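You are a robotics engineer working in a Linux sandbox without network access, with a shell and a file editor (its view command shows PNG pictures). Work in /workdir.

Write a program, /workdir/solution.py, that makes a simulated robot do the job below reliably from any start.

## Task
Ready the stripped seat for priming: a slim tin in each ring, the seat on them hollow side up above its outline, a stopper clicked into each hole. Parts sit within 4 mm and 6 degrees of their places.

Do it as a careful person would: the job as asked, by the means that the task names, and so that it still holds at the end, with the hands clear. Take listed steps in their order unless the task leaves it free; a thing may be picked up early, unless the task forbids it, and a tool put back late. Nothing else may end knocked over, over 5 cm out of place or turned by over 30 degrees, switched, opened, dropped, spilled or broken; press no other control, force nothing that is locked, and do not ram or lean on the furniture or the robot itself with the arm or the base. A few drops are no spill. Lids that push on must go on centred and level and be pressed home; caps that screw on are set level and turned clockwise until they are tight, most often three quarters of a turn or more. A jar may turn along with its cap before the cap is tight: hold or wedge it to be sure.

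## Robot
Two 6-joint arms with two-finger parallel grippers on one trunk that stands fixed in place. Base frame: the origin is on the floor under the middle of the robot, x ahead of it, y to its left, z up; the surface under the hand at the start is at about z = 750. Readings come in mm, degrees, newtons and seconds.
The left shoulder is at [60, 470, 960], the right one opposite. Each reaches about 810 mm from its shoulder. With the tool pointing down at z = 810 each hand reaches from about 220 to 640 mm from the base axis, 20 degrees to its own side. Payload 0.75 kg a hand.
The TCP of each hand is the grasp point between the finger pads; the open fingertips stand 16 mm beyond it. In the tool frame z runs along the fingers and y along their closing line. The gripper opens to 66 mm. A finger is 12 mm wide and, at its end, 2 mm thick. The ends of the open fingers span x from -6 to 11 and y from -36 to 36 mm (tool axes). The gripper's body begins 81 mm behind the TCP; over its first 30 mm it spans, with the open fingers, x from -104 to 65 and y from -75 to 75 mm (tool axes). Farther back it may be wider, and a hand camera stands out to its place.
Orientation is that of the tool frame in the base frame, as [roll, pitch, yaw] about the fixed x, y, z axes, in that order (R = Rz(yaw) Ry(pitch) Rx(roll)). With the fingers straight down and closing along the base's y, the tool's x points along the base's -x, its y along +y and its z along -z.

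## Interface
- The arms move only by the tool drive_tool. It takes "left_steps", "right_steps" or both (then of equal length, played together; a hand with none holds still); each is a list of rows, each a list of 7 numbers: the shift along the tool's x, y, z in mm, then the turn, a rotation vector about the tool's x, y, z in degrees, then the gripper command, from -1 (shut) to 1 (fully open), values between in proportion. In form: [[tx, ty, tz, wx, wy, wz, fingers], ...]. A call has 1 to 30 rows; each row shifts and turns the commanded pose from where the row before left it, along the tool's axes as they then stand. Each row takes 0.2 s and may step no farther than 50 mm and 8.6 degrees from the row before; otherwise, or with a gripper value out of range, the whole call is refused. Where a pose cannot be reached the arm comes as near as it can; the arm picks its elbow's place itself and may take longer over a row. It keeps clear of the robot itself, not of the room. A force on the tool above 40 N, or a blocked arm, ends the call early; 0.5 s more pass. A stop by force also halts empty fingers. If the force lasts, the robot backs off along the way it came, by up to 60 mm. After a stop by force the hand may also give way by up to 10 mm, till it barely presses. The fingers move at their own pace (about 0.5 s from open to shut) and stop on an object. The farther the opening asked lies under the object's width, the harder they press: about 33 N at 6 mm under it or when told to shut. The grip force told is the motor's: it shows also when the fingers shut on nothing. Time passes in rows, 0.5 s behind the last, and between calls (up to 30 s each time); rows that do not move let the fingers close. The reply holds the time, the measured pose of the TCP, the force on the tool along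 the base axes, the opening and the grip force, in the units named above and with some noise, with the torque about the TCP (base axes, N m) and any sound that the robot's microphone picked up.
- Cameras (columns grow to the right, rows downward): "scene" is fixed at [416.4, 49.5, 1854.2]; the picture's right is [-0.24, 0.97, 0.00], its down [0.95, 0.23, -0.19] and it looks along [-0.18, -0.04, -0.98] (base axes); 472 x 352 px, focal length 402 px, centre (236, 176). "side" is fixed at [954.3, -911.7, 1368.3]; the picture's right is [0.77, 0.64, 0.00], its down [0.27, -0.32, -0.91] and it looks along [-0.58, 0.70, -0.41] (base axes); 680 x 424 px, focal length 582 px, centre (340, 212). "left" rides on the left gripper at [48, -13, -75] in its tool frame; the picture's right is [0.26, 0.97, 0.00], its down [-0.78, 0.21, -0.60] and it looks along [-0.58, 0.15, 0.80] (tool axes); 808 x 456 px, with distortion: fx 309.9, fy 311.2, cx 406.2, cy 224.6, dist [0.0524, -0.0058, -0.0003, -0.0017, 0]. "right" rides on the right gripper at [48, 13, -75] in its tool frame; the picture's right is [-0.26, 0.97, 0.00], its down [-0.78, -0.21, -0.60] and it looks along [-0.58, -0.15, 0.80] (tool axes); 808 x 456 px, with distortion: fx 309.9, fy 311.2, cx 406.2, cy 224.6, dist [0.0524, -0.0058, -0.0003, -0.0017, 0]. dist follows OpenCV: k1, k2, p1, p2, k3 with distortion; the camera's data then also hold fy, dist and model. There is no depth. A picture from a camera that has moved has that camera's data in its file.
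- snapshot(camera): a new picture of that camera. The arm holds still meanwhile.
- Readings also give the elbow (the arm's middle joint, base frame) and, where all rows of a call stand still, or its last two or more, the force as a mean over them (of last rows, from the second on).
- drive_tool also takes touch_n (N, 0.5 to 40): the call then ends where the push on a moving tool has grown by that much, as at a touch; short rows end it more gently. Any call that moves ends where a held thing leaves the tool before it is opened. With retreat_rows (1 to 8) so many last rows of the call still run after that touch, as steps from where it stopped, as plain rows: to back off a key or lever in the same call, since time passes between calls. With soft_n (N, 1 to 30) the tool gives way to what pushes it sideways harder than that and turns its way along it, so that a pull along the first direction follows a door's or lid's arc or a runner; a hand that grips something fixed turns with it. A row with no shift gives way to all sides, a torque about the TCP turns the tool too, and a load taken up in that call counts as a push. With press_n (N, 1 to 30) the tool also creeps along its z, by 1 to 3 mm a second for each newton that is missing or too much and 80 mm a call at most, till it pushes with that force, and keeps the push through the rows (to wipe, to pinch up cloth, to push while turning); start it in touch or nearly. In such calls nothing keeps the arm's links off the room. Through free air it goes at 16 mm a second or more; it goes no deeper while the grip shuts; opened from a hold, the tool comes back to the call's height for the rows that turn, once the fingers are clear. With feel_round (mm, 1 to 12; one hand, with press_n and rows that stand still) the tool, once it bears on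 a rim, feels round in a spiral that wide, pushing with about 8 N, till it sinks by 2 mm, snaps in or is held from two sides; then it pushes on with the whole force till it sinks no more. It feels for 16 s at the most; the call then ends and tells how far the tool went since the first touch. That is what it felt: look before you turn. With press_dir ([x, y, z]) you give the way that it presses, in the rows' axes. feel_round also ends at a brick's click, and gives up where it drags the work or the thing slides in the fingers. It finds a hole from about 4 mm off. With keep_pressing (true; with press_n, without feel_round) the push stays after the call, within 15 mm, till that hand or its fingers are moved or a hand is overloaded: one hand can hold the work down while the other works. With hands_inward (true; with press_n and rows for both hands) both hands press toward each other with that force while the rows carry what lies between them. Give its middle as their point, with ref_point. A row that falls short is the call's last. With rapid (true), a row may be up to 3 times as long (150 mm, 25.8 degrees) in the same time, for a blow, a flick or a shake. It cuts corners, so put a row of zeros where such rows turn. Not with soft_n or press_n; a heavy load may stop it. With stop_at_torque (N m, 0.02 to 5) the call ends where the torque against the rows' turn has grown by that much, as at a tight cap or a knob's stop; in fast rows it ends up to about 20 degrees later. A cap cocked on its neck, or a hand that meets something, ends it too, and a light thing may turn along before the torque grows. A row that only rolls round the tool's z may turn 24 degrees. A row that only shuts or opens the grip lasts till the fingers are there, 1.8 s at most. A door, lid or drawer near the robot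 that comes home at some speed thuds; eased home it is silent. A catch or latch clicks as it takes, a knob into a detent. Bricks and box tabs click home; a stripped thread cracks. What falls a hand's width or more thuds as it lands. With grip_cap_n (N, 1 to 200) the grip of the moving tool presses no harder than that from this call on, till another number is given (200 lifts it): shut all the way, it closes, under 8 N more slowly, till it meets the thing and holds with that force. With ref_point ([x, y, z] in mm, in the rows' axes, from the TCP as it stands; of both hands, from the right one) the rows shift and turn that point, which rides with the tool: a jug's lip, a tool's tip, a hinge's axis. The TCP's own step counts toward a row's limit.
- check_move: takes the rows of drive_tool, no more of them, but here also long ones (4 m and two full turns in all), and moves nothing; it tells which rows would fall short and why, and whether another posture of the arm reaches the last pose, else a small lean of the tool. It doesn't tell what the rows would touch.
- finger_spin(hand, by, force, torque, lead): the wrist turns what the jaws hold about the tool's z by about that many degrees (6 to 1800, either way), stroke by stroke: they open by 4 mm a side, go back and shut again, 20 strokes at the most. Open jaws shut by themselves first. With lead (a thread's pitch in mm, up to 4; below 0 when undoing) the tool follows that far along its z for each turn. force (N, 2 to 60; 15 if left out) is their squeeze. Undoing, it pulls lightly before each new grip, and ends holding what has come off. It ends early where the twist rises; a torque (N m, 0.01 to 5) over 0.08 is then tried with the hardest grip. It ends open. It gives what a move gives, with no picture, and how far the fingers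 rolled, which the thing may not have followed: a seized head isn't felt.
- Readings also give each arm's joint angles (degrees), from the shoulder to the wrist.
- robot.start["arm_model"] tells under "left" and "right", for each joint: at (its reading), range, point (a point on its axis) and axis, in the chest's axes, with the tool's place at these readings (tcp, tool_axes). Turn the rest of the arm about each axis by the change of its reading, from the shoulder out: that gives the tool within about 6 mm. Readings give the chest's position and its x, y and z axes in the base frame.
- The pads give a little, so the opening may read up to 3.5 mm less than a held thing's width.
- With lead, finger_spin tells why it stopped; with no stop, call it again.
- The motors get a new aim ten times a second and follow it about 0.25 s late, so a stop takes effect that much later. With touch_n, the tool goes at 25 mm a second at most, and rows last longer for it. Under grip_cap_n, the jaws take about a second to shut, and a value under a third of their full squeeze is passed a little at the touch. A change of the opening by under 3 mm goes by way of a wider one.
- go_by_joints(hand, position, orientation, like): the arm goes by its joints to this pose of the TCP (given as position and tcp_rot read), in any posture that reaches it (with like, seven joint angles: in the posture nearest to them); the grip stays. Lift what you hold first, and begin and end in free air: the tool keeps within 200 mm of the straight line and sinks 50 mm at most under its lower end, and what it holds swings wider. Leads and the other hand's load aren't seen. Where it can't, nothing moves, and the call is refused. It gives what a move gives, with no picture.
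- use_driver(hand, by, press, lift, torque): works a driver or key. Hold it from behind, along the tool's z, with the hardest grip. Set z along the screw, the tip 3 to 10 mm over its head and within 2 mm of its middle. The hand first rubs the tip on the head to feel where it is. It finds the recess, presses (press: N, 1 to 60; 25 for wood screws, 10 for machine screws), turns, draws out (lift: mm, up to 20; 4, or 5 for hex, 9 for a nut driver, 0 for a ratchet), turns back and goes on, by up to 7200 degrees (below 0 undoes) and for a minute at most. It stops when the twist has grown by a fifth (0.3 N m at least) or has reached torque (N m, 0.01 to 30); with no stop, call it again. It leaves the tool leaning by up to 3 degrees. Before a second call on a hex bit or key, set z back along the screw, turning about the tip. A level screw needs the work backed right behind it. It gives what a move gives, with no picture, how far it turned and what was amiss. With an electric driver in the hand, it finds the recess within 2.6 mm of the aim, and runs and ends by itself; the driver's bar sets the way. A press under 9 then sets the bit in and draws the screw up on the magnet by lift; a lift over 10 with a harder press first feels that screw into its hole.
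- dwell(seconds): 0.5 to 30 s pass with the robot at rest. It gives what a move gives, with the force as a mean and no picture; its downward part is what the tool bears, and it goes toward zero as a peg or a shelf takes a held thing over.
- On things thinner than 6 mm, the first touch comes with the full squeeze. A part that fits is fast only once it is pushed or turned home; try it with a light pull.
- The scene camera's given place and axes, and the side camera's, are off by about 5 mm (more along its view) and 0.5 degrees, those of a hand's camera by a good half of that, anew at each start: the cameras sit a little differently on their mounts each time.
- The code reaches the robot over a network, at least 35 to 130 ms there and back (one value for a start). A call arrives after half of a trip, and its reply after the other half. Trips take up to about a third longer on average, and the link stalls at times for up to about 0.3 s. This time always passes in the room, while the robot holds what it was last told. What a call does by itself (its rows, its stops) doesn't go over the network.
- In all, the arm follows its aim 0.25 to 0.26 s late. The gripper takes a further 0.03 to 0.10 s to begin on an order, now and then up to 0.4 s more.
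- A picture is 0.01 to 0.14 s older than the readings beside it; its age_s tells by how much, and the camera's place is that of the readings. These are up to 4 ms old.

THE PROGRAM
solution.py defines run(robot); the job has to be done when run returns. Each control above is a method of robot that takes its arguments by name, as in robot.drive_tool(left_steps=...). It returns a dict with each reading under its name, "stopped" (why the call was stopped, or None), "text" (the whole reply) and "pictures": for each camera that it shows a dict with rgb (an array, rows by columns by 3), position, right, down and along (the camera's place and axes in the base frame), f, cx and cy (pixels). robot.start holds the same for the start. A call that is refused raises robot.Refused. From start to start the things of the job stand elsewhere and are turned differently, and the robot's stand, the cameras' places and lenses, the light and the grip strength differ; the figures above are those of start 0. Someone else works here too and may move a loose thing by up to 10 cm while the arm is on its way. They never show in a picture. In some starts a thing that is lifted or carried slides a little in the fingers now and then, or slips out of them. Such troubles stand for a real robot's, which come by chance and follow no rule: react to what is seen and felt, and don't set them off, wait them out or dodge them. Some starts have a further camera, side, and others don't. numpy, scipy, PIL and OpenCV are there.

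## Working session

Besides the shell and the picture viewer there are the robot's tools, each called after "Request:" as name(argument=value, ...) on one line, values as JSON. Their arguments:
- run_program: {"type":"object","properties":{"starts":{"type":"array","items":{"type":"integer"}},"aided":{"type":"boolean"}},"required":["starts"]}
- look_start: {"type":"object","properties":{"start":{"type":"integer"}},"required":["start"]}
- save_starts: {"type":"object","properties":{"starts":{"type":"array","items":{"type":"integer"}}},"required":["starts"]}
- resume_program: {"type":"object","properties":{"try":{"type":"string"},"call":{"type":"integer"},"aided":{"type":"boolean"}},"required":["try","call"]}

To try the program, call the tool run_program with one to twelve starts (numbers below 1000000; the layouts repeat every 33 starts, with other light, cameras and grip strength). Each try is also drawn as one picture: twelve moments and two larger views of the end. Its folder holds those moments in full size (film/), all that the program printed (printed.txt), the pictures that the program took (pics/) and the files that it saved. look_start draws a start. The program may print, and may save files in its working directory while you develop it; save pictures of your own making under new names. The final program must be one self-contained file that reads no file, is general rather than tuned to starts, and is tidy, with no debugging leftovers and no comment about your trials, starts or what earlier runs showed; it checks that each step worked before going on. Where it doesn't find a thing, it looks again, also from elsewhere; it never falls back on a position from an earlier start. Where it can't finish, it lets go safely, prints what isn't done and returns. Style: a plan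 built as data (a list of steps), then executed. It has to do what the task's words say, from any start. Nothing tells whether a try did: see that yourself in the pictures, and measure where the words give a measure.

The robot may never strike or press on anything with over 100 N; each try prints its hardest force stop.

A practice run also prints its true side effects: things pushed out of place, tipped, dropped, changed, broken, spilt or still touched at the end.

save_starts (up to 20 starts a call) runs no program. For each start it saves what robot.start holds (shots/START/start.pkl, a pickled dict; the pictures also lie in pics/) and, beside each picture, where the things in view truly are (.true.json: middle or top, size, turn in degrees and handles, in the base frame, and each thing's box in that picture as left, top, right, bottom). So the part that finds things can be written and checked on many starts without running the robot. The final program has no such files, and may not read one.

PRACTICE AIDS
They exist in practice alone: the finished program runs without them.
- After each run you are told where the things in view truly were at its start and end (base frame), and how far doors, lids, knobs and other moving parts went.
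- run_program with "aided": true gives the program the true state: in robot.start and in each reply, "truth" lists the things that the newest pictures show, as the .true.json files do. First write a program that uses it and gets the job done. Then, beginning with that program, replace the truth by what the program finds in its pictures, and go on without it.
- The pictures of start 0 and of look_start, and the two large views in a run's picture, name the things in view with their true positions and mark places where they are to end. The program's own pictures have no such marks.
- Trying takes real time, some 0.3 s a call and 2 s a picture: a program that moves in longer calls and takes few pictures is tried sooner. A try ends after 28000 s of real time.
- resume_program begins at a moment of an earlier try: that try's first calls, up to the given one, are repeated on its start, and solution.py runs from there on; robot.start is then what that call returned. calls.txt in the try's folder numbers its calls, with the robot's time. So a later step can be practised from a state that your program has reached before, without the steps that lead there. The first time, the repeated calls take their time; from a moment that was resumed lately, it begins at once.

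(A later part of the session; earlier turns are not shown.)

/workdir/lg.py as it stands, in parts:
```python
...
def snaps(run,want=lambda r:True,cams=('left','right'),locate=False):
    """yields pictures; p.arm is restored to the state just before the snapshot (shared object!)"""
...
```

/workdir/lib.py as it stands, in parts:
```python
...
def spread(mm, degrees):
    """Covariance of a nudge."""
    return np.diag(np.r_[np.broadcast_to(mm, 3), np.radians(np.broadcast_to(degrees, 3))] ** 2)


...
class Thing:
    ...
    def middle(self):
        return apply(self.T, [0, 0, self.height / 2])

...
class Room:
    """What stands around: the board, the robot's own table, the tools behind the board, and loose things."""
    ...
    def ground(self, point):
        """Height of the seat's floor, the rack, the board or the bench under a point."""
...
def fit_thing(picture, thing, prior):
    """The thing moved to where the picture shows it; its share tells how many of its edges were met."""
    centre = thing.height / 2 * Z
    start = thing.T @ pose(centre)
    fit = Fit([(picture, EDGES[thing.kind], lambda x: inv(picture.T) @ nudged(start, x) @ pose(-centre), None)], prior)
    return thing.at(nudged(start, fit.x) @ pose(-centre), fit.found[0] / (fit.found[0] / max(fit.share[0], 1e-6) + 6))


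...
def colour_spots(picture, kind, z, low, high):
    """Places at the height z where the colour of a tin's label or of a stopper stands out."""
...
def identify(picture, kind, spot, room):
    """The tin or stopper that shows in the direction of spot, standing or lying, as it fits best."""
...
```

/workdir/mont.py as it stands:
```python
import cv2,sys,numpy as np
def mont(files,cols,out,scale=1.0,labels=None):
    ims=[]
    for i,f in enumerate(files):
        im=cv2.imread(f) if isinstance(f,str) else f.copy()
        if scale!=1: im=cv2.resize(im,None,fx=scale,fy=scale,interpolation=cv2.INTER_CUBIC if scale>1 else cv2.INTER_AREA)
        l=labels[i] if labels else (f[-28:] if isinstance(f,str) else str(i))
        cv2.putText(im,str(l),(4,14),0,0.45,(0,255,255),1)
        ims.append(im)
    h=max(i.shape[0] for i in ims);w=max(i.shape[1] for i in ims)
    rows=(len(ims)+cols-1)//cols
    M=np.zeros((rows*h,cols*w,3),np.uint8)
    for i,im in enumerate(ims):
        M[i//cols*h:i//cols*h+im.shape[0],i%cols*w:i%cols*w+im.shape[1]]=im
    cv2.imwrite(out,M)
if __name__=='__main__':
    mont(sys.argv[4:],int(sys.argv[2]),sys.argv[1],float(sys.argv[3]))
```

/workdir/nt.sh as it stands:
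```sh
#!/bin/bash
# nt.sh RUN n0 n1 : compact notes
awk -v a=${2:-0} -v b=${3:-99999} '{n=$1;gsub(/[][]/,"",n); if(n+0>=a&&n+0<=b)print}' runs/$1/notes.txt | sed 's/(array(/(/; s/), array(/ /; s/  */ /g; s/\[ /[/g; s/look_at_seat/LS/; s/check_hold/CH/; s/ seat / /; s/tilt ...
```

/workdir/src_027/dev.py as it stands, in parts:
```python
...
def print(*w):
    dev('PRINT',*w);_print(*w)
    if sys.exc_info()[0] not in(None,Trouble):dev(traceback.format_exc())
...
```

```bash
cd /workdir && cat src/i_steps.py; cat lg.py w2.py w9.py
```

```text
# ---------------------------------------------------------------- the steps

def find_the_board(job):
    """Parks the arms, finds the board from above, and lets each hand learn its errors from the board."""
    for arm in job.arms:
        job.body.follow({arm: arm.sweep(arm.q, arm.parked)})
        arm.rejoin()
    board = scene = None
    for camera in (name for name in ("scene", "side") if name in job.body.cameras and board is None):
        picture = job.body.snap(camera)
        board, scene = find_board(picture), scene or picture
    expect(board is not None, "the board is not in sight")
    job.scene = inv(board) @ scene.T
    room = Room(inv(pose(board[:3, 3] * [1, 1, 0] + (BENCH_IN_BASE - BENCH) * Z, about(Z, yaw_of(board)))))
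    for arm in job.arms:
        arm.base = room.base
    job.room = room
    try:
        for arm in job.arms:
            located = 0
            for yaw, lean in ((-30, 12), (15, 24), (-60, 24), (0, 0), (45, 12), (-15, 36)):
                if located < 3:
                    job.view(arm, OUTLINE + 30 * arm.side * Y, 300, lean=lean, yaw=yaw * arm.side)
                    if not arm.mount_known:
                        arm.find_mount(arm.snap())
                    located += job.look(arm).located
            expect(located >= 2, f"the {arm.name} hand does not see the board")
    except Trouble:
        job.room = None
        raise


def find_the_seat(job, above):
    """Notes where the seat lies, from the picture from above or else with the left hand."""
    seats = [find_seat(above, 0, (-150, -120), (130, 500))] + [find_seat(above, TIN_HEIGHT, (-60, -160), (60, 0))] * (len(job.set_tins) == 2)
    seats = [seat for seat in seats if seat]
    if not seats or job.surveys > 1 and job.seat_ready:
        job.view(job.arms[0], [-20, 20, 30] if job.seat_ready else [0, 110 * (job.surveys % 4), 0], 360, lean=12)
        seats += [seat for seat in [find_seat(job.look(job.arms[0]), 0, (-150, -120), (130, 500))] if seat]
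    expect(seats, "the seat is not in sight")
    T = levelled(max(seats, key=lambda seat: seat.share).T)
    if job.seat is None:
        job.seat = Thing("seat", T)
        job.room.things.append(job.seat)
    job.seat_is(T)
    job.seat_ready = job.seat_measured = False
    if not job.seat_on_tins():
        job.set_tins = {}


def find_the_parts(job):
    """Looks for the seat, the tins and the stoppers from above and with the hands, from other sides each time."""
    job.surveys, job.misses = job.surveys + 1, job.misses + 1
    for arm in job.arms:
        arm.allow_for_shift(3.0)
    pictures, side = [job.overview()], job.surveys % 3 - 1
    find_the_seat(job, pictures[0])
    for y in (-480, -290, -80) + (160,) * (job.surveys > 2):
        arm = job.arms[y < 0]
        job.view(arm, [0, y, 20], 340, lean=(24, 12, 36)[side], yaw=(0, 35, -35)[side])
        pictures.append(job.look(arm))
    for kind, wanted in (("tin", 2 - len(job.set_tins)), ("stopper", 3 - len(job.clicked))):
        seen = [thing for picture in pictures for thing in find_things(picture, kind, job.room)] if wanted else []
        if job.seat_on_tins() and wanted:
            seen += [thing for picture in pictures for thing in find_things(picture, kind, job.room, (-110, -260), (110, 90), TIN_HEIGHT)]
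        former, found = job.loose(kind), job.room.but(job.loose(kind)).things
        for thing in agreed(seen)[:6] + former:
            if wanted and thing.apart_from(found) and job.confirm(thing) and thing.apart_from(found):
                found.append(thing)
                job.room.things.append(thing)
                wanted -= 1
        job.room.things = found
        job.barred = wanted > 0 and job.misses == 3 and job.seat_on_tins()
        expect(not wanted or job.seat_astray(), f"a {kind} is not in sight")
    if not job.seat_astray():
        job.set_tins.update({number: tin for tin in job.loose("tin") for number, ring in enumerate(RINGS) if in_ring(tin, ring)})
    job.known, job.misses = True, 0


def in_the_way(job):
    """The stoppers that are where the seat is slid and taken up, or that would be hard to get at beside it."""
    return [t for t in job.loose("stopper") if t.foot[1] > -100 or t.tilt > 45
            or saddle_distance(t.middle[None] - OUTLINE)[0] < np.interp(t.middle[0], [-40, 40], [50, 90])]


def clear_the_way(job):
    """Stands a stopper aside, if need be by way of a spot midway, or after turning it or moving what bars the way to it."""
    stoppers = in_the_way(job)
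    aside, midway = free_spots(job.room, stoppers[0], ASIDE, 100), free_spots(job.room, stoppers[0], MIDWAY, -np.inf)
    expect(job.stand(stoppers, aside) or job.stand([t for t in stoppers if t.foot[1] > -60 or t.tilt > 45], midway)
           or job.turn_round(stoppers, aside[:1] + midway[:1]) or job.make_room(stoppers), "no hand can get at a stopper that is in the way")


def stand_a_tin(job):
    """Stands a tin in a ring, or brings that nearer. One that lies by the rings comes first: the other would hem it in."""
    tins = [t for t in job.loose("tin") if t.tilt > 45 and t.distance(RINGS).min() < 100] or job.loose("tin")
    empty = [number for number in (1, 0) if number not in job.set_tins]
    for number in empty:
        tin = job.move(job.arms, tins, upright_at(RINGS[number]), RING_HEIGHT)
        if tin:
            if in_ring(tin, RINGS[number]):
                job.set_tins[number] = tin
            return
    aside, midway = free_spots(job.room, tins[0], ASIDE, 60), free_spots(job.room, tins[0], MIDWAY, -np.inf)
    expect(job.stand([t for t in tins if t.tilt > 45 or all(norm(t.foot - spot) > 30 for spot in midway)], midway)
           or job.stand([t for t in tins if t.tilt > 45], aside) or job.turn_round(tins, [RINGS[empty[0]], *aside[:1], *midway[:1]])
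           or job.make_room(tins), "no hand can get at a tin")


def slide_the_seat(job):
    """Brings the seat to where both hands can take it up, unless it lies there."""
    job.view(job.arms[0], job.seat.hull(), 340, lean=12)
    expect(job.look_at_seat(job.arms[0], 4 * AT_REST).fit, "the seat is not where it was")
    goal, cost = plan_pick_up_place(job.arms, job.room, job.seat)
    job.seat_ready = (plan_carry(job.arms, job.room, job.seat, [job.seat.T])[0][0] < cost + 1.5 and abs(yaw_of(job.seat.T)) < 100
                      and job.seat.distance(RINGS).min() > TIN_RADIUS + 8)
    if not job.seat_ready:
        job.drag_seat(goal)


def lift_the_seat(job):
    """Both hands carry the seat onto the tins."""
    job.grip_seat()
    start, raised = job.seat.T, shifted(job.seat.T, 25 * Z)
    job.carry(job.arms, [start, raised], 6, force=SEAT_SHARE * Z)
    for arm in job.arms:
        seat = fit_thing(job.snap(arm), job.seat.at(arm.tool @ inv(job.holds[arm])), ASKEW)
        expect(arm.opening > 1.5 and (seat.share < 0.45 or seat.tilt < 12), "the seat does not come up level")
    job.carry(job.arms, [raised, *way_over_tins(job.holds, start), shifted(SEAT_PLACE, 8 * Z)], 15, force=SEAT_SHARE * Z)
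    job.centre_seat(5, force=SEAT_SHARE * Z)
    job.carry(job.arms, [shifted(SEAT_PLACE, 5 * Z), shifted(SEAT_PLACE, -Z)], 2, force=SEAT_SHARE * Z, free=False)
    job.set_seat_down()


def take_the_seat_off(job):
    """Both hands carry the seat back beside the tins."""
    job.barred = False
    goal, _ = plan_pick_up_place(job.arms, job.room, job.seat)
    job.grip_seat(goal)
    start, job.known = job.seat.T, False
    job.seat_is(goal)
    job.carry(job.arms, [start, *way_over_tins(job.holds, goal)[::-1], shifted(goal, 10 * Z)], 12, force=SEAT_SHARE * Z)
    job.carry(job.arms, [shifted(goal, 10 * Z), goal], 3, force=SEAT_SHARE / 2 * Z, free=False)
    job.leave_seat(job.arms)


def seat_in_place(job):
    far, turned = job.seat_error()
    return job.seat_measured and far < 2.3 + 0.12 * job.trims and turned < 2.5


def trim_the_seat(job):
    """Measures where the seat lies on the tins; both hands slide it into place if it is off."""
    if not job.seat_measured:
        job.measure_seat()
        return
    job.trims += 1
    job.grip_seat()
    job.carry(job.arms, [job.seat.T, SEAT_PLACE], 3, force=SEAT_SHARE / 2 * Z)
    job.set_seat_down()


def click_a_stopper(job, number):
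    """One hand holds the seat down while the other pushes a stopper into a hole."""
    hole = apply(job.seat.T, HOLES[number])
    holders = {arm: presses(job.other(arm), hole, job.room) for arm in job.arms}
    stoppers = [t for t in job.loose("stopper") if norm(t.middle - hole) < 32] or job.loose("stopper")
    arm = job.take(job.arms, stoppers, lambda arm, held, room: plan_insertion(arm, held, hole, room, holders[arm])[0])
    if arm is None:
        hand_over_a_stopper(job)
        return
    _, T, press = plan_insertion(arm, arm.held, hole, job.room, holders[arm])
    expect(T is not None, "the stopper cannot be pushed in as it is held")
    spin, holder = (T @ arm.held.T)[:3, :3], job.other(arm)
    job.travel(arm, shifted(T, 40 * Z))
    job.check_hold(arm, job.look_at_seat(arm))
    job.seat_measured = False
    job.hold_seat_down(holder, press)
    expect(job.push_in(arm, number, spin), "the stopper does not snap in")
    job.pushed[number] = job.release(arm, 12)
    job.stop_holding(holder)
    job.look_at_seat(arm)


def hand_over_a_stopper(job):
    """Stands a stopper in the seat where either hand can take it, or first brings it within better reach."""
    stoppers = job.loose("stopper")
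    aside, job.seat_measured = free_spots(job.room, stoppers[0], ASIDE, 100), False
    if not (job.stand([t for t in stoppers if t.tilt > 45 or norm(t.foot - RELAY) > 15], [RELAY])
            or job.stand([t for t in stoppers if t.tilt > 45], aside) or job.turn_round(stoppers, [RELAY, *aside[:1]])
            or job.make_room(stoppers[:1])):
        expect(in_the_way(job), "no hand can bring a stopper to its hole")
        job.barred = True


def parked(job):
    return all(abs(arm.q - arm.parked).max() < 0.1 for arm in job.arms)


def let_go(job):
    """Sets down whatever the hands hold, and draws them back."""
    job.known = False
    gripping = [arm for arm in job.arms if arm.grip < -0.9 and not arm.held]
    for arm in (arm for arm in gripping if arm.opening < 1.5):
        job.stop_holding(arm)
    pinching = [arm for arm in gripping if arm.grip < -0.9 and arm.opening >= 1.5 and arm in job.holds]
    if pinching:
        job.lower_seat(pinching)
        job.leave_seat(pinching)
    for arm in job.arms:
        if arm.held and arm.opening > 6:
            with contextlib.suppress(Trouble):
                job.park(job.other(arm))
                job.put_away(arm)
        if arm.held and arm.opening > 6:
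            thing = arm.held.at(arm.tool @ arm.held.T)
            arm.line(shifted(arm.tool, (job.room.ground(thing.middle) - thing.hull()[:, 2].min()) * Z), stride=6, free=False, touch_n=14)
        if arm.held:
            job.room.things.remove(job.release(arm))


Step = collections.namedtuple("Step", "aim reached action attempts")

PLAN = [
    Step("the board is found", lambda job: job.room is not None, find_the_board, 3),
    Step("the seat bars the way to no stopper", lambda job: not job.barred, take_the_seat_off, 3),
    Step("the parts are found", lambda job: job.known, find_the_parts, 24),
    Step("the seat lies flat and off the rings", lambda job: not job.seat_astray(), Job.pull_seat_clear, 6),
    Step("no stopper is in the way", lambda job: job.seat_on_tins() or not in_the_way(job), clear_the_way, 14),
    Step("a tin stands in each ring", lambda job: len(job.set_tins) == 2, stand_a_tin, 10),
    Step("the seat lies within reach of both hands", lambda job: job.seat_ready or job.seat_on_tins(), slide_the_seat, 20),
    Step("the seat lies on the tins", lambda job: job.seat_on_tins(), lift_the_seat, 8),
    Step("the seat lies above its outline", lambda job: seat_in_place(job) or job.clicked and job.seat_error()[0] < 9, trim_the_seat, 14),
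    *[Step(f"a stopper is clicked into the {name} hole", lambda job, k=k: k in job.clicked, lambda job, k=k: click_a_stopper(job, k), 9)
      for k, name in ((2, "far rear"), (1, "near rear"), (0, "nose"))],
    Step("the seat still lies above its outline", seat_in_place, trim_the_seat, 8),
    Step("the hands are clear", parked, lambda job: job.park(*job.arms), 3),
]


def run(robot):
    job, attempts = Job(robot), collections.Counter()
    while True:
        step = next((step for step in PLAN if not step.reached(job)), None)
        if step is None:
            print("Done: the seat is ready for priming.")
            return
        attempts[step] += 1
        if attempts[step] > step.attempts or job.misses > 6:
            break
        try:
            step.action(job)
        except MISHAPS as trouble:
            print(f"Not yet so that {step.aim}: {trouble}.")
            with contextlib.suppress(*MISHAPS):
                let_go(job)
    with contextlib.suppress(*MISHAPS):
        job.park(*job.arms)
    print("Not done:", "; ".join(step.aim for step in PLAN if job.seat is None or not step.reached(job)) + ".")
from lib import *
import pickle,glob,json
from mont import mont
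from rp import dg,dec,true_things,draw,ba
np.set_printoptions(precision=2,suppress=True,linewidth=200)
def readlog(run): return [e for f in sorted(glob.glob(f'runs/{run}/log*.pkl')) for e in pickle.load(open(f,'rb'))]
class FR:
    def __init__(s,run,L):
        s.start=dict(L[0][2]);s.start['pictures']={}
        for f in glob.glob(f'runs/{run}/pics/000_*.png'):
            c=json.load(open(f[:-4]+'.json'));c['rgb']=cv2.imread(f)[...,::-1].copy();s.start['pictures'][f.split('000_')[-1][:-4]]=c
    def snapshot(s,camera): return {'pictures':{camera:s.c}}
def snaps(run,want=lambda r:True,cams=('left','right'),locate=False):
    """yields pictures; p.arm is restored to the state just before the snapshot (shared object!)"""
    L=readlog(run);f=FR(run,L);body=Body(f)
    tr=L[0][2].get('truth');b=np.array([t for t in tr if t['name']=='spraying board'][0]['centre']) if tr else np.zeros(3)
    for e in L:
        if e[0]!='snap' or e[1] not in cams or 'arms' not in e[2] or not want(e[2]):continue
        r=e[2];body.readings.update(r);f.c=dec(e[3])
        for a,st in zip(body.arms,r['arms']):
            for k,v in st.items():setattr(a,k,copy.deepcopy(v))
            a.held=st['held'] and Thing(*st['held'])
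        if e[1] in('left','right'):
            a=body.arms[e[1]=='right'];p=a.snap();p.arm=a
        else:p=body.snap(e[1]);p.T=r['scene'];a=None
        p.things=[Thing(*t) for t in r['things']];p.true=true_things(r,b);p.tag=r['tag'];p.n=r['n'];p.run=run;p.name=e[1];p.r=r;p.body=body
        if a:
            p.held=a.held
            if locate:p.fit=a.locate(p,[t.hull() for t in p.true])
            p.tool=a.tool;p.mount=a.mount.copy()
        yield p
from lg import *
import sys
run=sys.argv[1];ns=eval(sys.argv[2]);ims=[]
for e in readlog(run):
    if e[0]=='snap' and e[2]['n'] in ns:ims.append(dec(e[3])['rgb'])
h=max(i.shape[0] for i in ims);w=max(i.shape[1] for i in ims)
ims=[np.pad(i,((0,h-i.shape[0]),(0,w-i.shape[1]),(0,0))) for i in ims]
if len(ims)%2:ims.append(ims[0]*0)
cv2.imwrite('v/w2.png',np.vstack([np.hstack(ims[k:k+2]) for k in range(0,len(ims),2)])[...,::-1])
from lg import *
import sys
for run in sorted(glob.glob(f'runs/{sys.argv[1]}_start*')):
    run=run[5:]
    for p in snaps(run,lambda r:'inspect' in r['tag'],locate=True):
        room=Room(p.arm.base,[t for t in p.things if t.kind=='seat'])
        d=unit(p.T[:3,:3]@(p.mount[:3,:3].T@unit([-0.22,0,1])))
        for kind in('stopper','tin'):
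            c=p.T[:3,3]+d*(150+2.5*Thing.SIZES[kind][0]);a=35+2*Thing.SIZES[kind][0]
            for t in find_things(p,kind,room,c[:2]-a,c[:2]+a,room.ground(c+10*Z)):
                if norm(t.middle-c)>30+t.radius:continue
                e=min([norm(u.middle-t.middle) for u in p.true if u.kind==kind],default=999)
                print(run,p.n,kind,t.middle.round(),round(t.tilt),'share %.2f'%t.share,'err %.0f'%e,flush=True)
```

```bash
cd /workdir && python w2.py 025_start16 "[88,90,102,115]" && ./nt.sh 025_start16 84 118 | cut -c1-220 | head -50
```

```text
[88] inspect right tin [90.7 -50.7 28.3] tilt 90 | err [12.7 18.3 0.3] tilt 90
[88] [-0. 257.4 8. ] yaw 0.1 | err [-0. -0.6 0. ] yaw 0.0
[88] tin [-78.4 -228.6 45.3] tilt 1 | err [0.6 -0.6 -0.7] tilt 0
[88] tin [90.7 -50.7 28.3] tilt 90 | err [12.7 18.3 0.3] tilt 90
[88] st [89.2 -365.6 13.2] tilt 1 | err [0.2 1.4 0.2] tilt 0
[88] st [27.2 -378.3 13.8] | err [0.2 1.7 0.8] tilt 0
[88] st [-57.6 -483.6 3.9] tilt 1 | err [0.4 1.4 -0.1] tilt 0
[88] == a tin stands in each ring clock 142.40 [0. 0. 0. 0. 0. 0. 1. 0.5] [0.1 -0. 0. 0.1 0.1 0.1 1.1 0.6]
[90] inspect right tin [90.4 -50.9 28.5] tilt 90 | err [12.4 18.1 0.5] tilt 90
[102] CH right [-10.7 0. 18.6] axis [77.4 -0.2 -63.4] w 54.60 0.58 tin [89.2 -51.7 61.1] tilt 89 | err [13.2 18.3 0.1] tilt 91
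[104] CH right [-35.6 -0.7 41. ] axis [72.6 3.6 -68.7] w 54.60 0.51 tin [-2. -27.3 50.3] tilt 4 | err [-1. 0.7 -55.7] tilt 179
[107] CH right [-34. -0.7 40. ] axis [71.1 3.6 -70.2] w 54.60 0.66 tin [-1.8 -27.3 69.5] tilt 1 | err [2.2 -2.3 -53.5] tilt 175
[115] inspect right tin [-1.4 -26.9 46.6] tilt 1 | err [-0.4 -0.9 0.6] tilt 180
[115] == a tin stands in each ring clock 183.70 [0. 0. 0. 0. 0. 0. 1. 0.5] [0. -0.1 -0.3 0.2 0.3 -0. 1.3 0.5]
[117] inspect right tin [-78.5 -228.4 44.5] tilt 1 | err [0.5 -0.4 -1.5] tilt 0
```

View /workdir/v/w2.png

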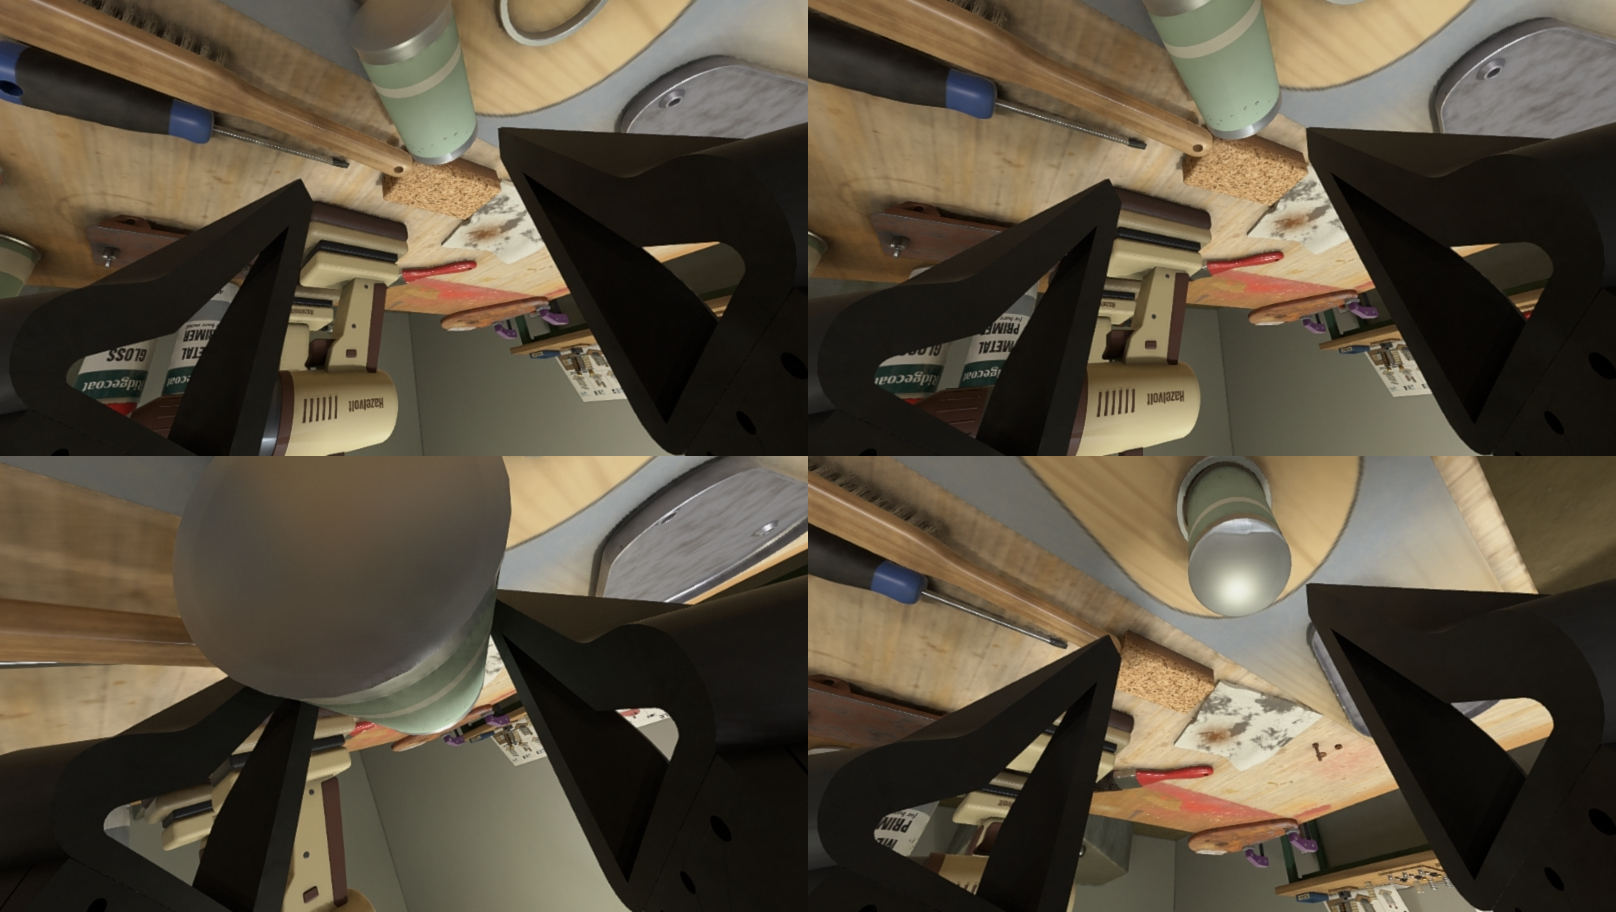

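```bash
cd /workdir && cat > w14.py <<'EOF'
from lg import *
import sys
run=sys.argv[1];ns=eval(sys.argv[2])
for p in snaps(run,lambda r:r['n'] in ns,locate=True):
    room=Room(p.arm.base,[t for t in p.things if t.kind=='seat'])
    for u in p.true:
        if u.kind=='tin' and u.tilt>45:
            print(p.n,p.tag,'true',u.middle.round(),u.T[:3,2].round(2))
            f=fit_thing(p,u,spread([2,2,2],[2,2,3]));print('  true fit share %.2f'%f.share,(f.middle-u.middle).round(1))
            c=u.middle
            for spot in colour_spots(p,'tin',room.ground(c)+92/2.5,c[:2]-100,c[:2]+100):
                t=identify(p,'tin',spot,room);print('  spot',spot.round(),'->',t.middle.round(),t.T[:3,2].round(2),'%.2f'%t.share)
EOF
python w14.py 025_start16 "range(80,100)"; python w14.py 023_start77 "range(395,412)"
```

```text
(no output)
```

```bash
cd /workdir && cat src/g_plans.py
```

```text
# ---------------------------------------------------------------- choosing postures and ways

PAD = np.array([3.0, 0.0, 7.0])      # the middle of the fingertips' pads, in the tool's frame
TIPS = np.array([[8.2, 0.0, 15.5], [-1.0, 0.0, 15.5]])
SEAT_PLACE = pose(OUTLINE + TIN_HEIGHT * Z)
CARRY_HEIGHT = TIN_HEIGHT + 24
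PINCH_OPENING = 22.0
SEAT_SHARE, HOLD_DOWN = 3.0, 10.0      # newtons that each hand bears of the seat, and that one presses it down with


def tight(clearance, least, ample):
    return np.inf if clearance < least else (max(ample - clearance, 0) / (ample - least)) ** 2


def awkward(arm, T, room, opening, skip=(), other=None):
    """The cost of having the tool at T: strain of the posture and nearness to things."""
    q = arm.joints(T)
    cost = arm.strain(q)
    if cost < np.inf:
        cost += tight(room.clearance(moved(T, finger_balls(opening)), skip, floor=False), 1.5, 9)
    if cost < np.inf:
        links = arm_balls(arm, q, T)
        cost += tight(room.clearance(links), 5, 22) + (0 if other is None else tight(apart(links, other), 18, 50))
    return cost


def total(costs):
    """Sums lazily, giving up at the first cost that is infinite."""
    whole = 0.0
    for cost in costs:
        whole += cost
        if whole == np.inf:
            break
    return whole


def cheapest(options, more):
    """The best of the options (cost, item) when more(item) is added to each cost."""
    best = np.inf, None
    for cost, item in sorted(options, key=lambda option: option[0]):
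        if cost < best[0]:
            best = min(best, (cost + more(item), item), key=lambda option: option[0])
    return best


def backed(T, distance):
    return T @ pose([0, 0, -distance])


def ways_out(arm, q):
    """Postures that a way to or from q may lead through: higher, backed off, or drawn toward the shoulder."""
    T = arm.place(q)
    home = -about(Z, arm.heading(T[:3, 3])) @ X
    found = [(0, q)]
    for up, back, inward in ((45, 0, 0), (20, 70, 0), (100, 0, 0), (50, 130, 0), (60, 0, 120), (170, 0, 0), (140, 0, 200), (240, 0, 0)):
        options = [(0.1 * k, arm.joints(shifted(backed(T, back), up * Z + (inward + d) * home)))
                   for k, d in enumerate((0, 25, 50, 90, 140, -40, -90))]
        cost, via = cheapest(options, arm.strain)
        if cost < np.inf:
            found.append((up + back + inward / 2, via))
    return found


def route(arm, goal, room, other):
    """A path of joint readings to the goal that keeps the arm and its load clear of things and of the other arm."""
    def clearance(q):
        some = bulk(arm, q)
        return min(room.clearance(some), apart(some, other) - 12)

    def free(path, margin, growth):
        """Near the way's ends less than the margin will do."""
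        return all(q is not None and clearance(q) > min(margin, *(c - 3 + growth * norm(arm.place(q)[:3, 3] - p) for p, c in ends))
                   for q in path)

    def straight(a, b, stride):
        return [] if a is b else [arm.joints(T) for T in between(arm.place(a), arm.place(b), stride)]

    start = arm.q
    ends = [(arm.place(q)[:3, 3], clearance(q)) for q in (start, goal)]
    if free(arm.sweep(start, goal, 15, 4), 30, 0.25):
        return arm.sweep(start, goal)
    for margin in (30, 16, 6):
        firsts, lasts = ([way for way in ways_out(arm, q) if free(straight(q, way[1], 12), margin, 0)] for q in (start, goal))
        for (_, a), (_, b) in sorted(itertools.product(firsts, lasts), key=lambda pair: pair[0][0] + pair[1][0]):
            if free(arm.sweep(a, b, 15, 4), margin, margin / 120):
                return straight(start, a, 20) + arm.sweep(a, b) + straight(b, goal, 20)
    return None


def sideways(arm, T):
    """A small cost for a hand that is not turned the way its arm reaches."""
    ahead = about(Z, arm.heading(T[:3, 3])) @ X
    return angle(cross(T[:3, 1], Z), ahead) / 150


def plan_view(arm, points, distance, room, lean=0, yaw=0):
    """The cost and a pose for a free view of the points, leaning and turned from the arm's way about as asked."""
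    target, options = (points.min(0) + points.max(0)) / 2, []
    for more_yaw, its_lean in itertools.product(range(-90, 91, 15), (-12, 0, 12, 24, 36, 48)):
        R = tool_down(arm.heading(target) + more_yaw, its_lean)
        T = pose(target - R @ (distance * unit([-0.22, 0, 1]) + arm.mount[:3, 3]), R)
        missed = 1 - arm.lens.shows(apply(inv(T @ arm.mount), points)).mean()
        options.append((arm.strain(arm.joints(T)) + abs(more_yaw - yaw) / 120 + abs(its_lean - lean) / 30 + 8 * missed, T))

    def hindrance(T):
        sight = np.linspace(target, apply(T, arm.mount[:3, 3]), 16)
        hiding = sum(t.distance(sight).min() < 12 and t.distance(sight[:1])[0] > 12 for t in room.things if t.kind == "tin")
        hiding += sum(t.distance(sight).min() < 12 and target[2] < t.foot[2] - 60 for t in room.things if t.kind == "seat")
        return awkward(arm, T, room, 66) + tight(room.clearance(moved(T, finger_balls(66))), 12, 30) + 4 * hiding

    return cheapest(options, hindrance)


# -- tins and stoppers

APPROACH = {"tin": 75.0, "stopper": 45.0}
HOP = 30.0      # a stopper that is picked out is lifted just over those that stand
LEANS = [way * lean for lean in (12, 24, 34, 41, 46, 50, 62, 76, 90, 104, 118, 130) for way in (1, -1)] + [0]


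def opening_for(thing):
    return 66.0 if thing.kind == "tin" else 28.0


def upright_at(foot):
    return [pose(foot, about(Z, spin)) for spin in range(0, 360, 15)]


def as_it_is_at(thing, spot):
    """The poses in which a thing, tilted as it is, rests on the spot."""
    middle = spot + (thing.middle[2] - thing.hull()[:, 2].min()) * Z
    return [pose(middle, about(Z, spin)) @ pose(-thing.middle) @ thing.T for spin in range(0, 360, 45)]


def centred(thing, T):
    """The pose in the tool's frame that a tin or stopper near the pose T takes when the fingers shut on it."""
    axis = T[:3, 2]
    middle = apply(T, thing.height / 2 * Z) * [1, 0, 1]
    return pose(middle, turn(cross(axis, unit(axis * [1, 0, 1]))) @ T[:3, :3]) @ pose(-thing.height / 2 * Z)


def grasps(thing, lean, ground):
    """Tool poses that hold a tin or stopper across its axis, with the fingers leaning so far from that axis."""
    up, floor = thing.T[2, :3], max(thing.hull()[:, 2].min(), ground + 0.3)
    tips = np.vstack([TIPS + side * (opening_for(thing) / 2 + 2) * Y for side in (1, -1)])
    level = np.degrees(np.arctan2(up[1], up[0]))
    for spin in range(0, 360, 15) if thing.tilt < 45 else level + np.array([0, 11, -11, 180, 191, 169]):
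        R = tool_down(spin, lean)
        height = 64.0 if thing.kind == "tin" else 8.5 - ((TIPS - PAD) @ R.T)[:, 2].min()
        G = thing.T @ pose(height * Z - R @ PAD, R)
        if G[2, 2] < -0.58:
            yield shifted(G, max(floor + 1.5 - apply(G, tips)[:, 2].min(), 0) * Z)


def station_cost(arm, T, thing, room):
    """The cost of taking up or setting down a thing with the tool at T; the room is without that thing."""
    opening, lifted = opening_for(thing), shifted(T, 40 * Z)
    cost = total(awkward(arm, P, room, opening) / 2 for P in (T, backed(T, APPROACH[thing.kind]), lifted))
    if cost < np.inf:
        shutting = np.vstack([finger_balls(width) for width in (2 * thing.radius, thing.radius + opening / 2)])
        cost += tight(room.clearance(moved(T, shutting), floor=False), 0.5, 1.5)
    return cost


def posture_costs(arm, poses):
    return [(arm.strain(arm.joints(T)) + sideways(arm, T) + 4 * abs(T[2, 1]), T) for T in poses]


def plan_setting(arm, held, goals, room):
    """The cost and the tool's pose for setting down the held thing in one of the goal poses."""
    def rest(T):
        hull = apply(T, held.hull())
        nearest = min([t.distance(hull).min() for t in room.things if t.kind != "seat"], default=np.inf)
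        return station_cost(arm, T, held, room) + tight(nearest, 4, 25)

    return cheapest(posture_costs(arm, [T for T in (goal @ inv(held.T) for goal in goals) if T[2, 2] < -0.55]), rest)


def setting(goals):
    """The use of a thing that is to be set down in one of the goal poses."""
    return lambda arm, held, room: plan_setting(arm, held, goals, room)[0]


def plan_taking(arms, things, room, use):
    """The cost, and the arm, thing and tool pose, for taking up one of the things; use(arm, held, room) is the cost after that."""
    options = []
    for arm, thing, lean in ((arm, thing, lean) for arm in arms for thing in things for lean in LEANS):
        rest = room.but([thing])
        poses = grasps(thing, lean, room.ground(thing.middle))
        cost, G = cheapest(posture_costs(arm, poses), lambda T: station_cost(arm, T, thing, rest))
        options.append((cost + abs(lean) / 80 + 0.4 * (lean < 0), (arm, thing, G)))
    return cheapest(options, lambda way: use(way[0], way[1].at(inv(way[2]) @ way[1].T), room.but([way[1]])))


def free_spots(room, thing, near, apart_from_seat):
    """A few flat places with room for the thing, as close to the point near as may be."""
    others, spots, around = room.but([thing]).things, [], circle(0 * Z, thing.radius + 12, 16, "any").points
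    for spot in (np.array([x, y, 0.0]) for x in range(-90, 91, 15) for y in range(-500, 0, 15)):
        heights = {room.ground(point) for point in spot + around}
        if len(heights) == 1 and max(heights) <= 0 and saddle_distance(spot[None] - OUTLINE)[0] > apart_from_seat:
            spot[2] = max(heights)
            gaps = [t.distance(spot[None] + 10 * Z)[0] - 25 * (t.kind == "tin") for t in others]
            gaps += [norm(spot - ring) - RING_RADIUS + 10 for ring in RINGS]
            spots.append((3 * tight(min(gaps) - thing.radius, 22, 50) + norm(spot - near) / 100, spot))
    chosen = []
    for cost, spot in sorted(spots, key=lambda option: option[0]):
        if cost < np.inf and all(norm(spot - other) > 50 for other in chosen):
            chosen.append(spot)
    return chosen[:3]


def roomy(room, thing, level):
    """Whether a lying thing would be on flat ground at that level, clear of the rings and of other things."""
    hull = thing.hull()
    gaps = [t.distance(hull).min() for t in room.things if level < (t.foot[2] + 1 if t.kind == "seat" else t.middle[2])]
    gaps.append(thing.distance(RINGS + thing.radius * Z).min() - RING_RADIUS)
    return {room.ground(point) for point in hull + 10 * unit((hull - thing.middle) * [1, 1, 0]) + 3 * Z} == {level} and min(gaps) > 10


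def plan_picking_out(arms, stopper, room):
    """An arm, its opening and two poses for pinching a hemmed-in stopper anyhow and laying it in the clear; or None."""
    def grasp_cost(T):
        return plan_taking(arms, [stopper.at(T)], rest, lambda *_: 0.0)[0]

    def way_cost(arm, opening, G, shift):
        poses = between(shifted(G, HOP * Z), shifted(G, shift + HOP * Z), 15) + [shifted(G, shift)]
        return total(awkward(arm, T, rest, opening) / len(poses) for T in poses)

    rest, level = room.but([stopper]), room.ground(stopper.middle)
    wanted = min(grasp_cost(stopper.T), 3.3) - 0.3
    if wanted < 1.9:
        return None
    holds = []
    for arm, askew, lean, off in itertools.product(arms, range(0, 360, 15), (0, 12, 24, 36, 46, -12, -24, -36), (0, 3, -3, 6, -6)):
        R, across = tool_down(np.degrees(np.arctan2(*stopper.T[1::-1, 2])) + askew, lean), abs(np.sin(np.radians(askew)))
        point = stopper.middle + off * cross(R[:, 1], Z)
        G, opening = pose([*(point - R @ PAD)[:2], level + 2 - (TIPS @ R.T)[:, 2].min()], R), 23 + 13 * across
        checks = [(G, opening), (hover(G), opening), (G, opening - 5), (G, opening - 10)]
        cost = total(awkward(arm, T, rest, width) / 2 for T, width in checks)
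        holds.append((cost + abs(lean) / 60 + (askew % 90 > 0) / 2 + (off / 5) ** 2, (arm, opening, G)))
    for far, heading in itertools.product((40, 70, 100), range(0, 360, 45)):
        shift = far * about(Z, heading) @ X
        if roomy(rest, stopper.at(shifted(stopper.T, shift)), level):
            _, hold = cheapest(holds, lambda hold: way_cost(*hold, shift))
            if hold and grasp_cost(shifted(stopper.T, shift)) < wanted:
                return *hold, shifted(hold[2], shift)
    return None


def presses(arm, hole, room):
    """Poses of the shut fingertips on the seat's floor that keep it from tipping under a push at the hole."""
    options = []
    x = -15 * np.sign(hole[0]) * (abs(hole[0]) > 30)
    for y, lean, yaw in ((y, lean, yaw) for y in (-160, -120, -80, -40, -8) for lean in (0, 16, 30, 42, 50) for yaw in range(-60, 61, 20)):
        point = np.array([x, y, TIN_HEIGHT + SEAT_FLOOR])
        R = tool_down(arm.heading(point) + yaw, lean)
        T = pose(point - min(TIPS @ R.T, key=lambda tip: tip[2]), R)
        cost = total(awkward(arm, P, room, 0) / 2 for P in (shifted(T, 8 * Z), hover(T)))
        if cost < np.inf:
            room_taken = np.vstack([bulk(arm, arm.joints(P), 0) for P in (T, hover(T))])
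            options.append((cost + lean / 80 + abs(yaw) / 150, (T, room_taken)))
    return options


def plan_insertion(arm, held, hole, room, holders):
    """The cost and the tool's poses for pushing the held stopper into the hole, and for the other hand on the seat."""
    def holder_for(T):
        ends = np.vstack([bulk(arm, arm.joints(P), 30) for P in (T, shifted(T, 40 * Z), backed(T, APPROACH["stopper"]))])
        return cheapest(holders, lambda holder: 1.5 * tight(apart(ends, holder[1]), 21, 50))

    def rest(T):
        cost = station_cost(arm, T, held, room)
        return cost if cost == np.inf else cost + holder_for(T)[0]

    cost, T = cheapest(posture_costs(arm, [goal @ inv(held.T) for goal in upright_at(hole - STEM * Z)]), rest)
    end_on = held.T[0, 2] > 0.1      # the camera would see the stopper from its top, and not the hole under it
    return (cost + 0.8 * end_on, T, holder_for(T)[1][0]) if cost < np.inf else (cost, None, None)


# -- the seat

def hover(T, height=25.0, back=35.0):
    return shifted(T, height * Z) @ pose([0, 0, -back])


def lookout(arm, T, seat, room, other):
    """A pose above the pinch T, as near to it as may be, from which the hand's camera sees enough of the seat."""
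    hidden = arm.lens.silhouette(finger_bodies(PINCH_OPENING), 4, inv(arm.mount))
    inward = unit((apply(seat.T, SEAT_WEIGHT_AT) - T[:3, 3]) * [1, 1, 0])
    options = []
    for height, back, shift in itertools.product((25, 70), (35, 80, 125), (0, 35, 70)):
        P = shifted(hover(T, height, back), shift * inward)
        camera = inv(seat.T) @ P @ arm.mount
        seen = arm.lens.shows(apply(inv(camera), seat_edges(camera[:3, 3]).points), hidden).sum()
        options.append((norm(gap(P, T)[:3]) / 100 + max(170 - seen, 0) / 30, P))
    _, P = cheapest(options, lambda P: awkward(arm, P, room, PINCH_OPENING, other=other))
    return hover(T) if P is None else P


def pinches(count=48):
    """Ways to pinch the seat's rim: the place on the rim, the lean, and the tool's pose in the seat's frame."""
    for point, tangent, _ in zip(*saddle(-SEAT_WALL / 2, 0, count)):
        for way, lean in ((w, lean) for w in (tangent, -tangent) for lean in (0, 18, 32, 42, 50)):
            R = tool_down(np.degrees(np.arctan2(way[1], way[0])), lean)
            p = point - R @ PAD
            p[2] = SEAT_FLOOR + 1.2 - (TIPS @ R.T)[:, 2].min()
            yield point, lean, pose(p, R)


def seat_at(x, y, yaw):
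    """The seat's pose on the board with its weight at x, y."""
    return pose([x, y, 0], about(Z, yaw)) @ pose(-SEAT_WEIGHT_AT)


def yaw_of(T):
    return float(np.degrees(np.arctan2(T[1, 0], T[0, 0])))


def levelled(T):
    """The seat's pose lying flat on the board or on the tins, whichever is nearer."""
    return pose([*T[:2, 3], TIN_HEIGHT * (T[2, 3] > TIN_HEIGHT / 2)], about(Z, yaw_of(T)))


def cleared(x, y, yaw, room, seat):
    """The seat's pose near x, y, pushed toward the robot and toward the rear until it touches nothing."""
    x = min(x, x + 117 - seat.at(seat_at(x, y, yaw)).hull()[:, 0].max())
    things = [t.hull() for t in room.things if t.kind == "tin" or t.kind == "stopper" and room.ground(t.middle) <= 0]
    while things and saddle_distance(apply(inv(seat_at(x, y, yaw)), np.vstack(things))).min() < 14:
        y += 3
    return seat_at(x, y, yaw)


def pinch_costs(arm, room, seat, S, lift, some):
    """Those of the pinches (cost, place, pose) that serve with the seat at S and lifted from there, with their costs."""
    low, high = (room.but([seat], [seat.at(T)]) for T in (S, shifted(S, lift * Z)))
    kept = []
    for cost, point, G in some:
        checks = [(shifted(S @ G, lift * Z), high), (S @ G, low), (hover(S @ G), low)]
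        cost += total(awkward(arm, T, r, PINCH_OPENING, r.things[-1:]) for T, r in checks)
        if cost < np.inf:
            kept.append((cost, point, G))
    return kept


def pair_up(arms, options, stops):
    """The cost and the best two pinches that have the seat's weight between them and keep the hands apart."""
    pairs = []
    for (cost_a, a, A), (cost_b, b, B) in ((a, b) for a in options[0] for b in options[1]):
        off = norm(cross(unit(b - a), SEAT_WEIGHT_AT - a))
        if off < 22 and norm(b - a) > 160:
            pairs.append((cost_a + cost_b + (off / 10) ** 2, (A, B)))

    def crowding(pair):
        ends = [[S @ G for G in pair] for S in stops]
        ends += [[hover(T) for T in end] for end in ends]
        return total(tight(apart(*(arm_balls(arm, arm.joints(T), T) for arm, T in zip(arms, end))), 25, 70) for end in ends)

    return cheapest(sorted(pairs, key=lambda pair: pair[0])[:150], crowding)


def plan_carry(arms, room, seat, starts):
    """For each pose that the seat may start from, the cost of carrying it onto the tins, and the pinches."""
    every = [(lean / 60, point, G) for point, lean, G in pinches()]
    at_place = [pinch_costs(arm, room, seat, SEAT_PLACE, CARRY_HEIGHT - TIN_HEIGHT, every) for arm in arms]
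    plans = []
    for S in starts:
        options = [pinch_costs(arm, room, seat, S, CARRY_HEIGHT - S[2, 3], some) for arm, some in zip(arms, at_place)]
        plans.append(pair_up(arms, options, [S, SEAT_PLACE]))
    return plans


def way_over_tins(holds, start):
    """The seat's poses from above the start to above its place, coming into line with the tins as early as the hands' reach allows."""
    up, over = shifted(start, CARRY_HEIGHT * Z), shifted(SEAT_PLACE, (CARRY_HEIGHT - TIN_HEIGHT) * Z)
    for turned, ahead in ((0.9, 0.2), (0.9, 0.35), (0.8, 0.45), (0.6, 0.4)):
        S = nudged(up, gap(over, up) * [turned, ahead, 0, 0, 0, turned])
        if all(arm.strain(arm.joints(S @ hold)) < 1.2 for arm, hold in holds.items()):
            return [up, S, over]
    return [up, over]


def plan_pick_up_place(arms, room, seat):
    """Where on the board the seat should lie for both hands to take it up."""
    starts = [shifted(cleared(x, 90, yaw, room, seat), more * Y)
              for x, yaw in ((-15, -10), (-45, -25), (-25, -45), (-50, -45), (-50, -65), (-50, -85)) for more in (0, 30)]
    costs = [cost + abs(yaw_of(S)) / 60 for S, (cost, _) in zip(starts, plan_carry(arms, room, seat, starts))]
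    if min(costs) == np.inf:
        raise Trouble("the hands cannot both reach the seat")
    return starts[int(np.argmin(costs))], min(costs)


def plan_drag(arms, room, seat, goal):
    """A hand, a pinch and the seat's poses for sliding it as far toward the goal as one pinch allows."""
    start, end = apply(seat.T, SEAT_WEIGHT_AT), apply(goal, SEAT_WEIGHT_AT)
    short = (yaw_of(goal) - yaw_of(seat.T) + 180) % 360 - 180
    best = np.inf, None
    for turning in (short, short - 360 * np.sign(short)) if abs(short) > 130 else (short,):
        count = int(max(2, norm(end - start) / 25, abs(turning) / 10))
        way = [seat.T] + [cleared(*(start + (end - start) * t ** (1 + abs(turning) / 120))[:2], yaw_of(seat.T) + turning * t, room, seat)
                          for t in np.linspace(0, 1, count + 1)[1:-1]] + [goal]
        rooms = [room.but([seat], [seat.at(S)]) for S in way]
        for arm, (point, lean, G) in ((arm, pinch) for arm in arms for pinch in pinches(24)):
            costs = [awkward(arm, hover(seat.T @ G), room, PINCH_OPENING)]
            for S, r in zip(way, rooms):
                if costs[-1] < np.inf:
                    costs.append(awkward(arm, S @ G, r, PINCH_OPENING, r.things[-1:]))
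            costs = [cost for cost in costs if cost < np.inf]
            done = len(costs) - 2
            if done > 0:
                cost = (max(costs) + norm(point - SEAT_WEIGHT_AT) / 60 + apply(seat.T, point)[2] / 10 + lean / 40 + abs(turning) / 100
                        + (done < count) * (5 + 5 * (1 - done / count)))
                best = min(best, (cost, (arm, G, way[1:done + 1])), key=lambda option: option[0])
    if best[1] is None:
        raise Trouble("no hand can slide the seat")
    return best[1]
```

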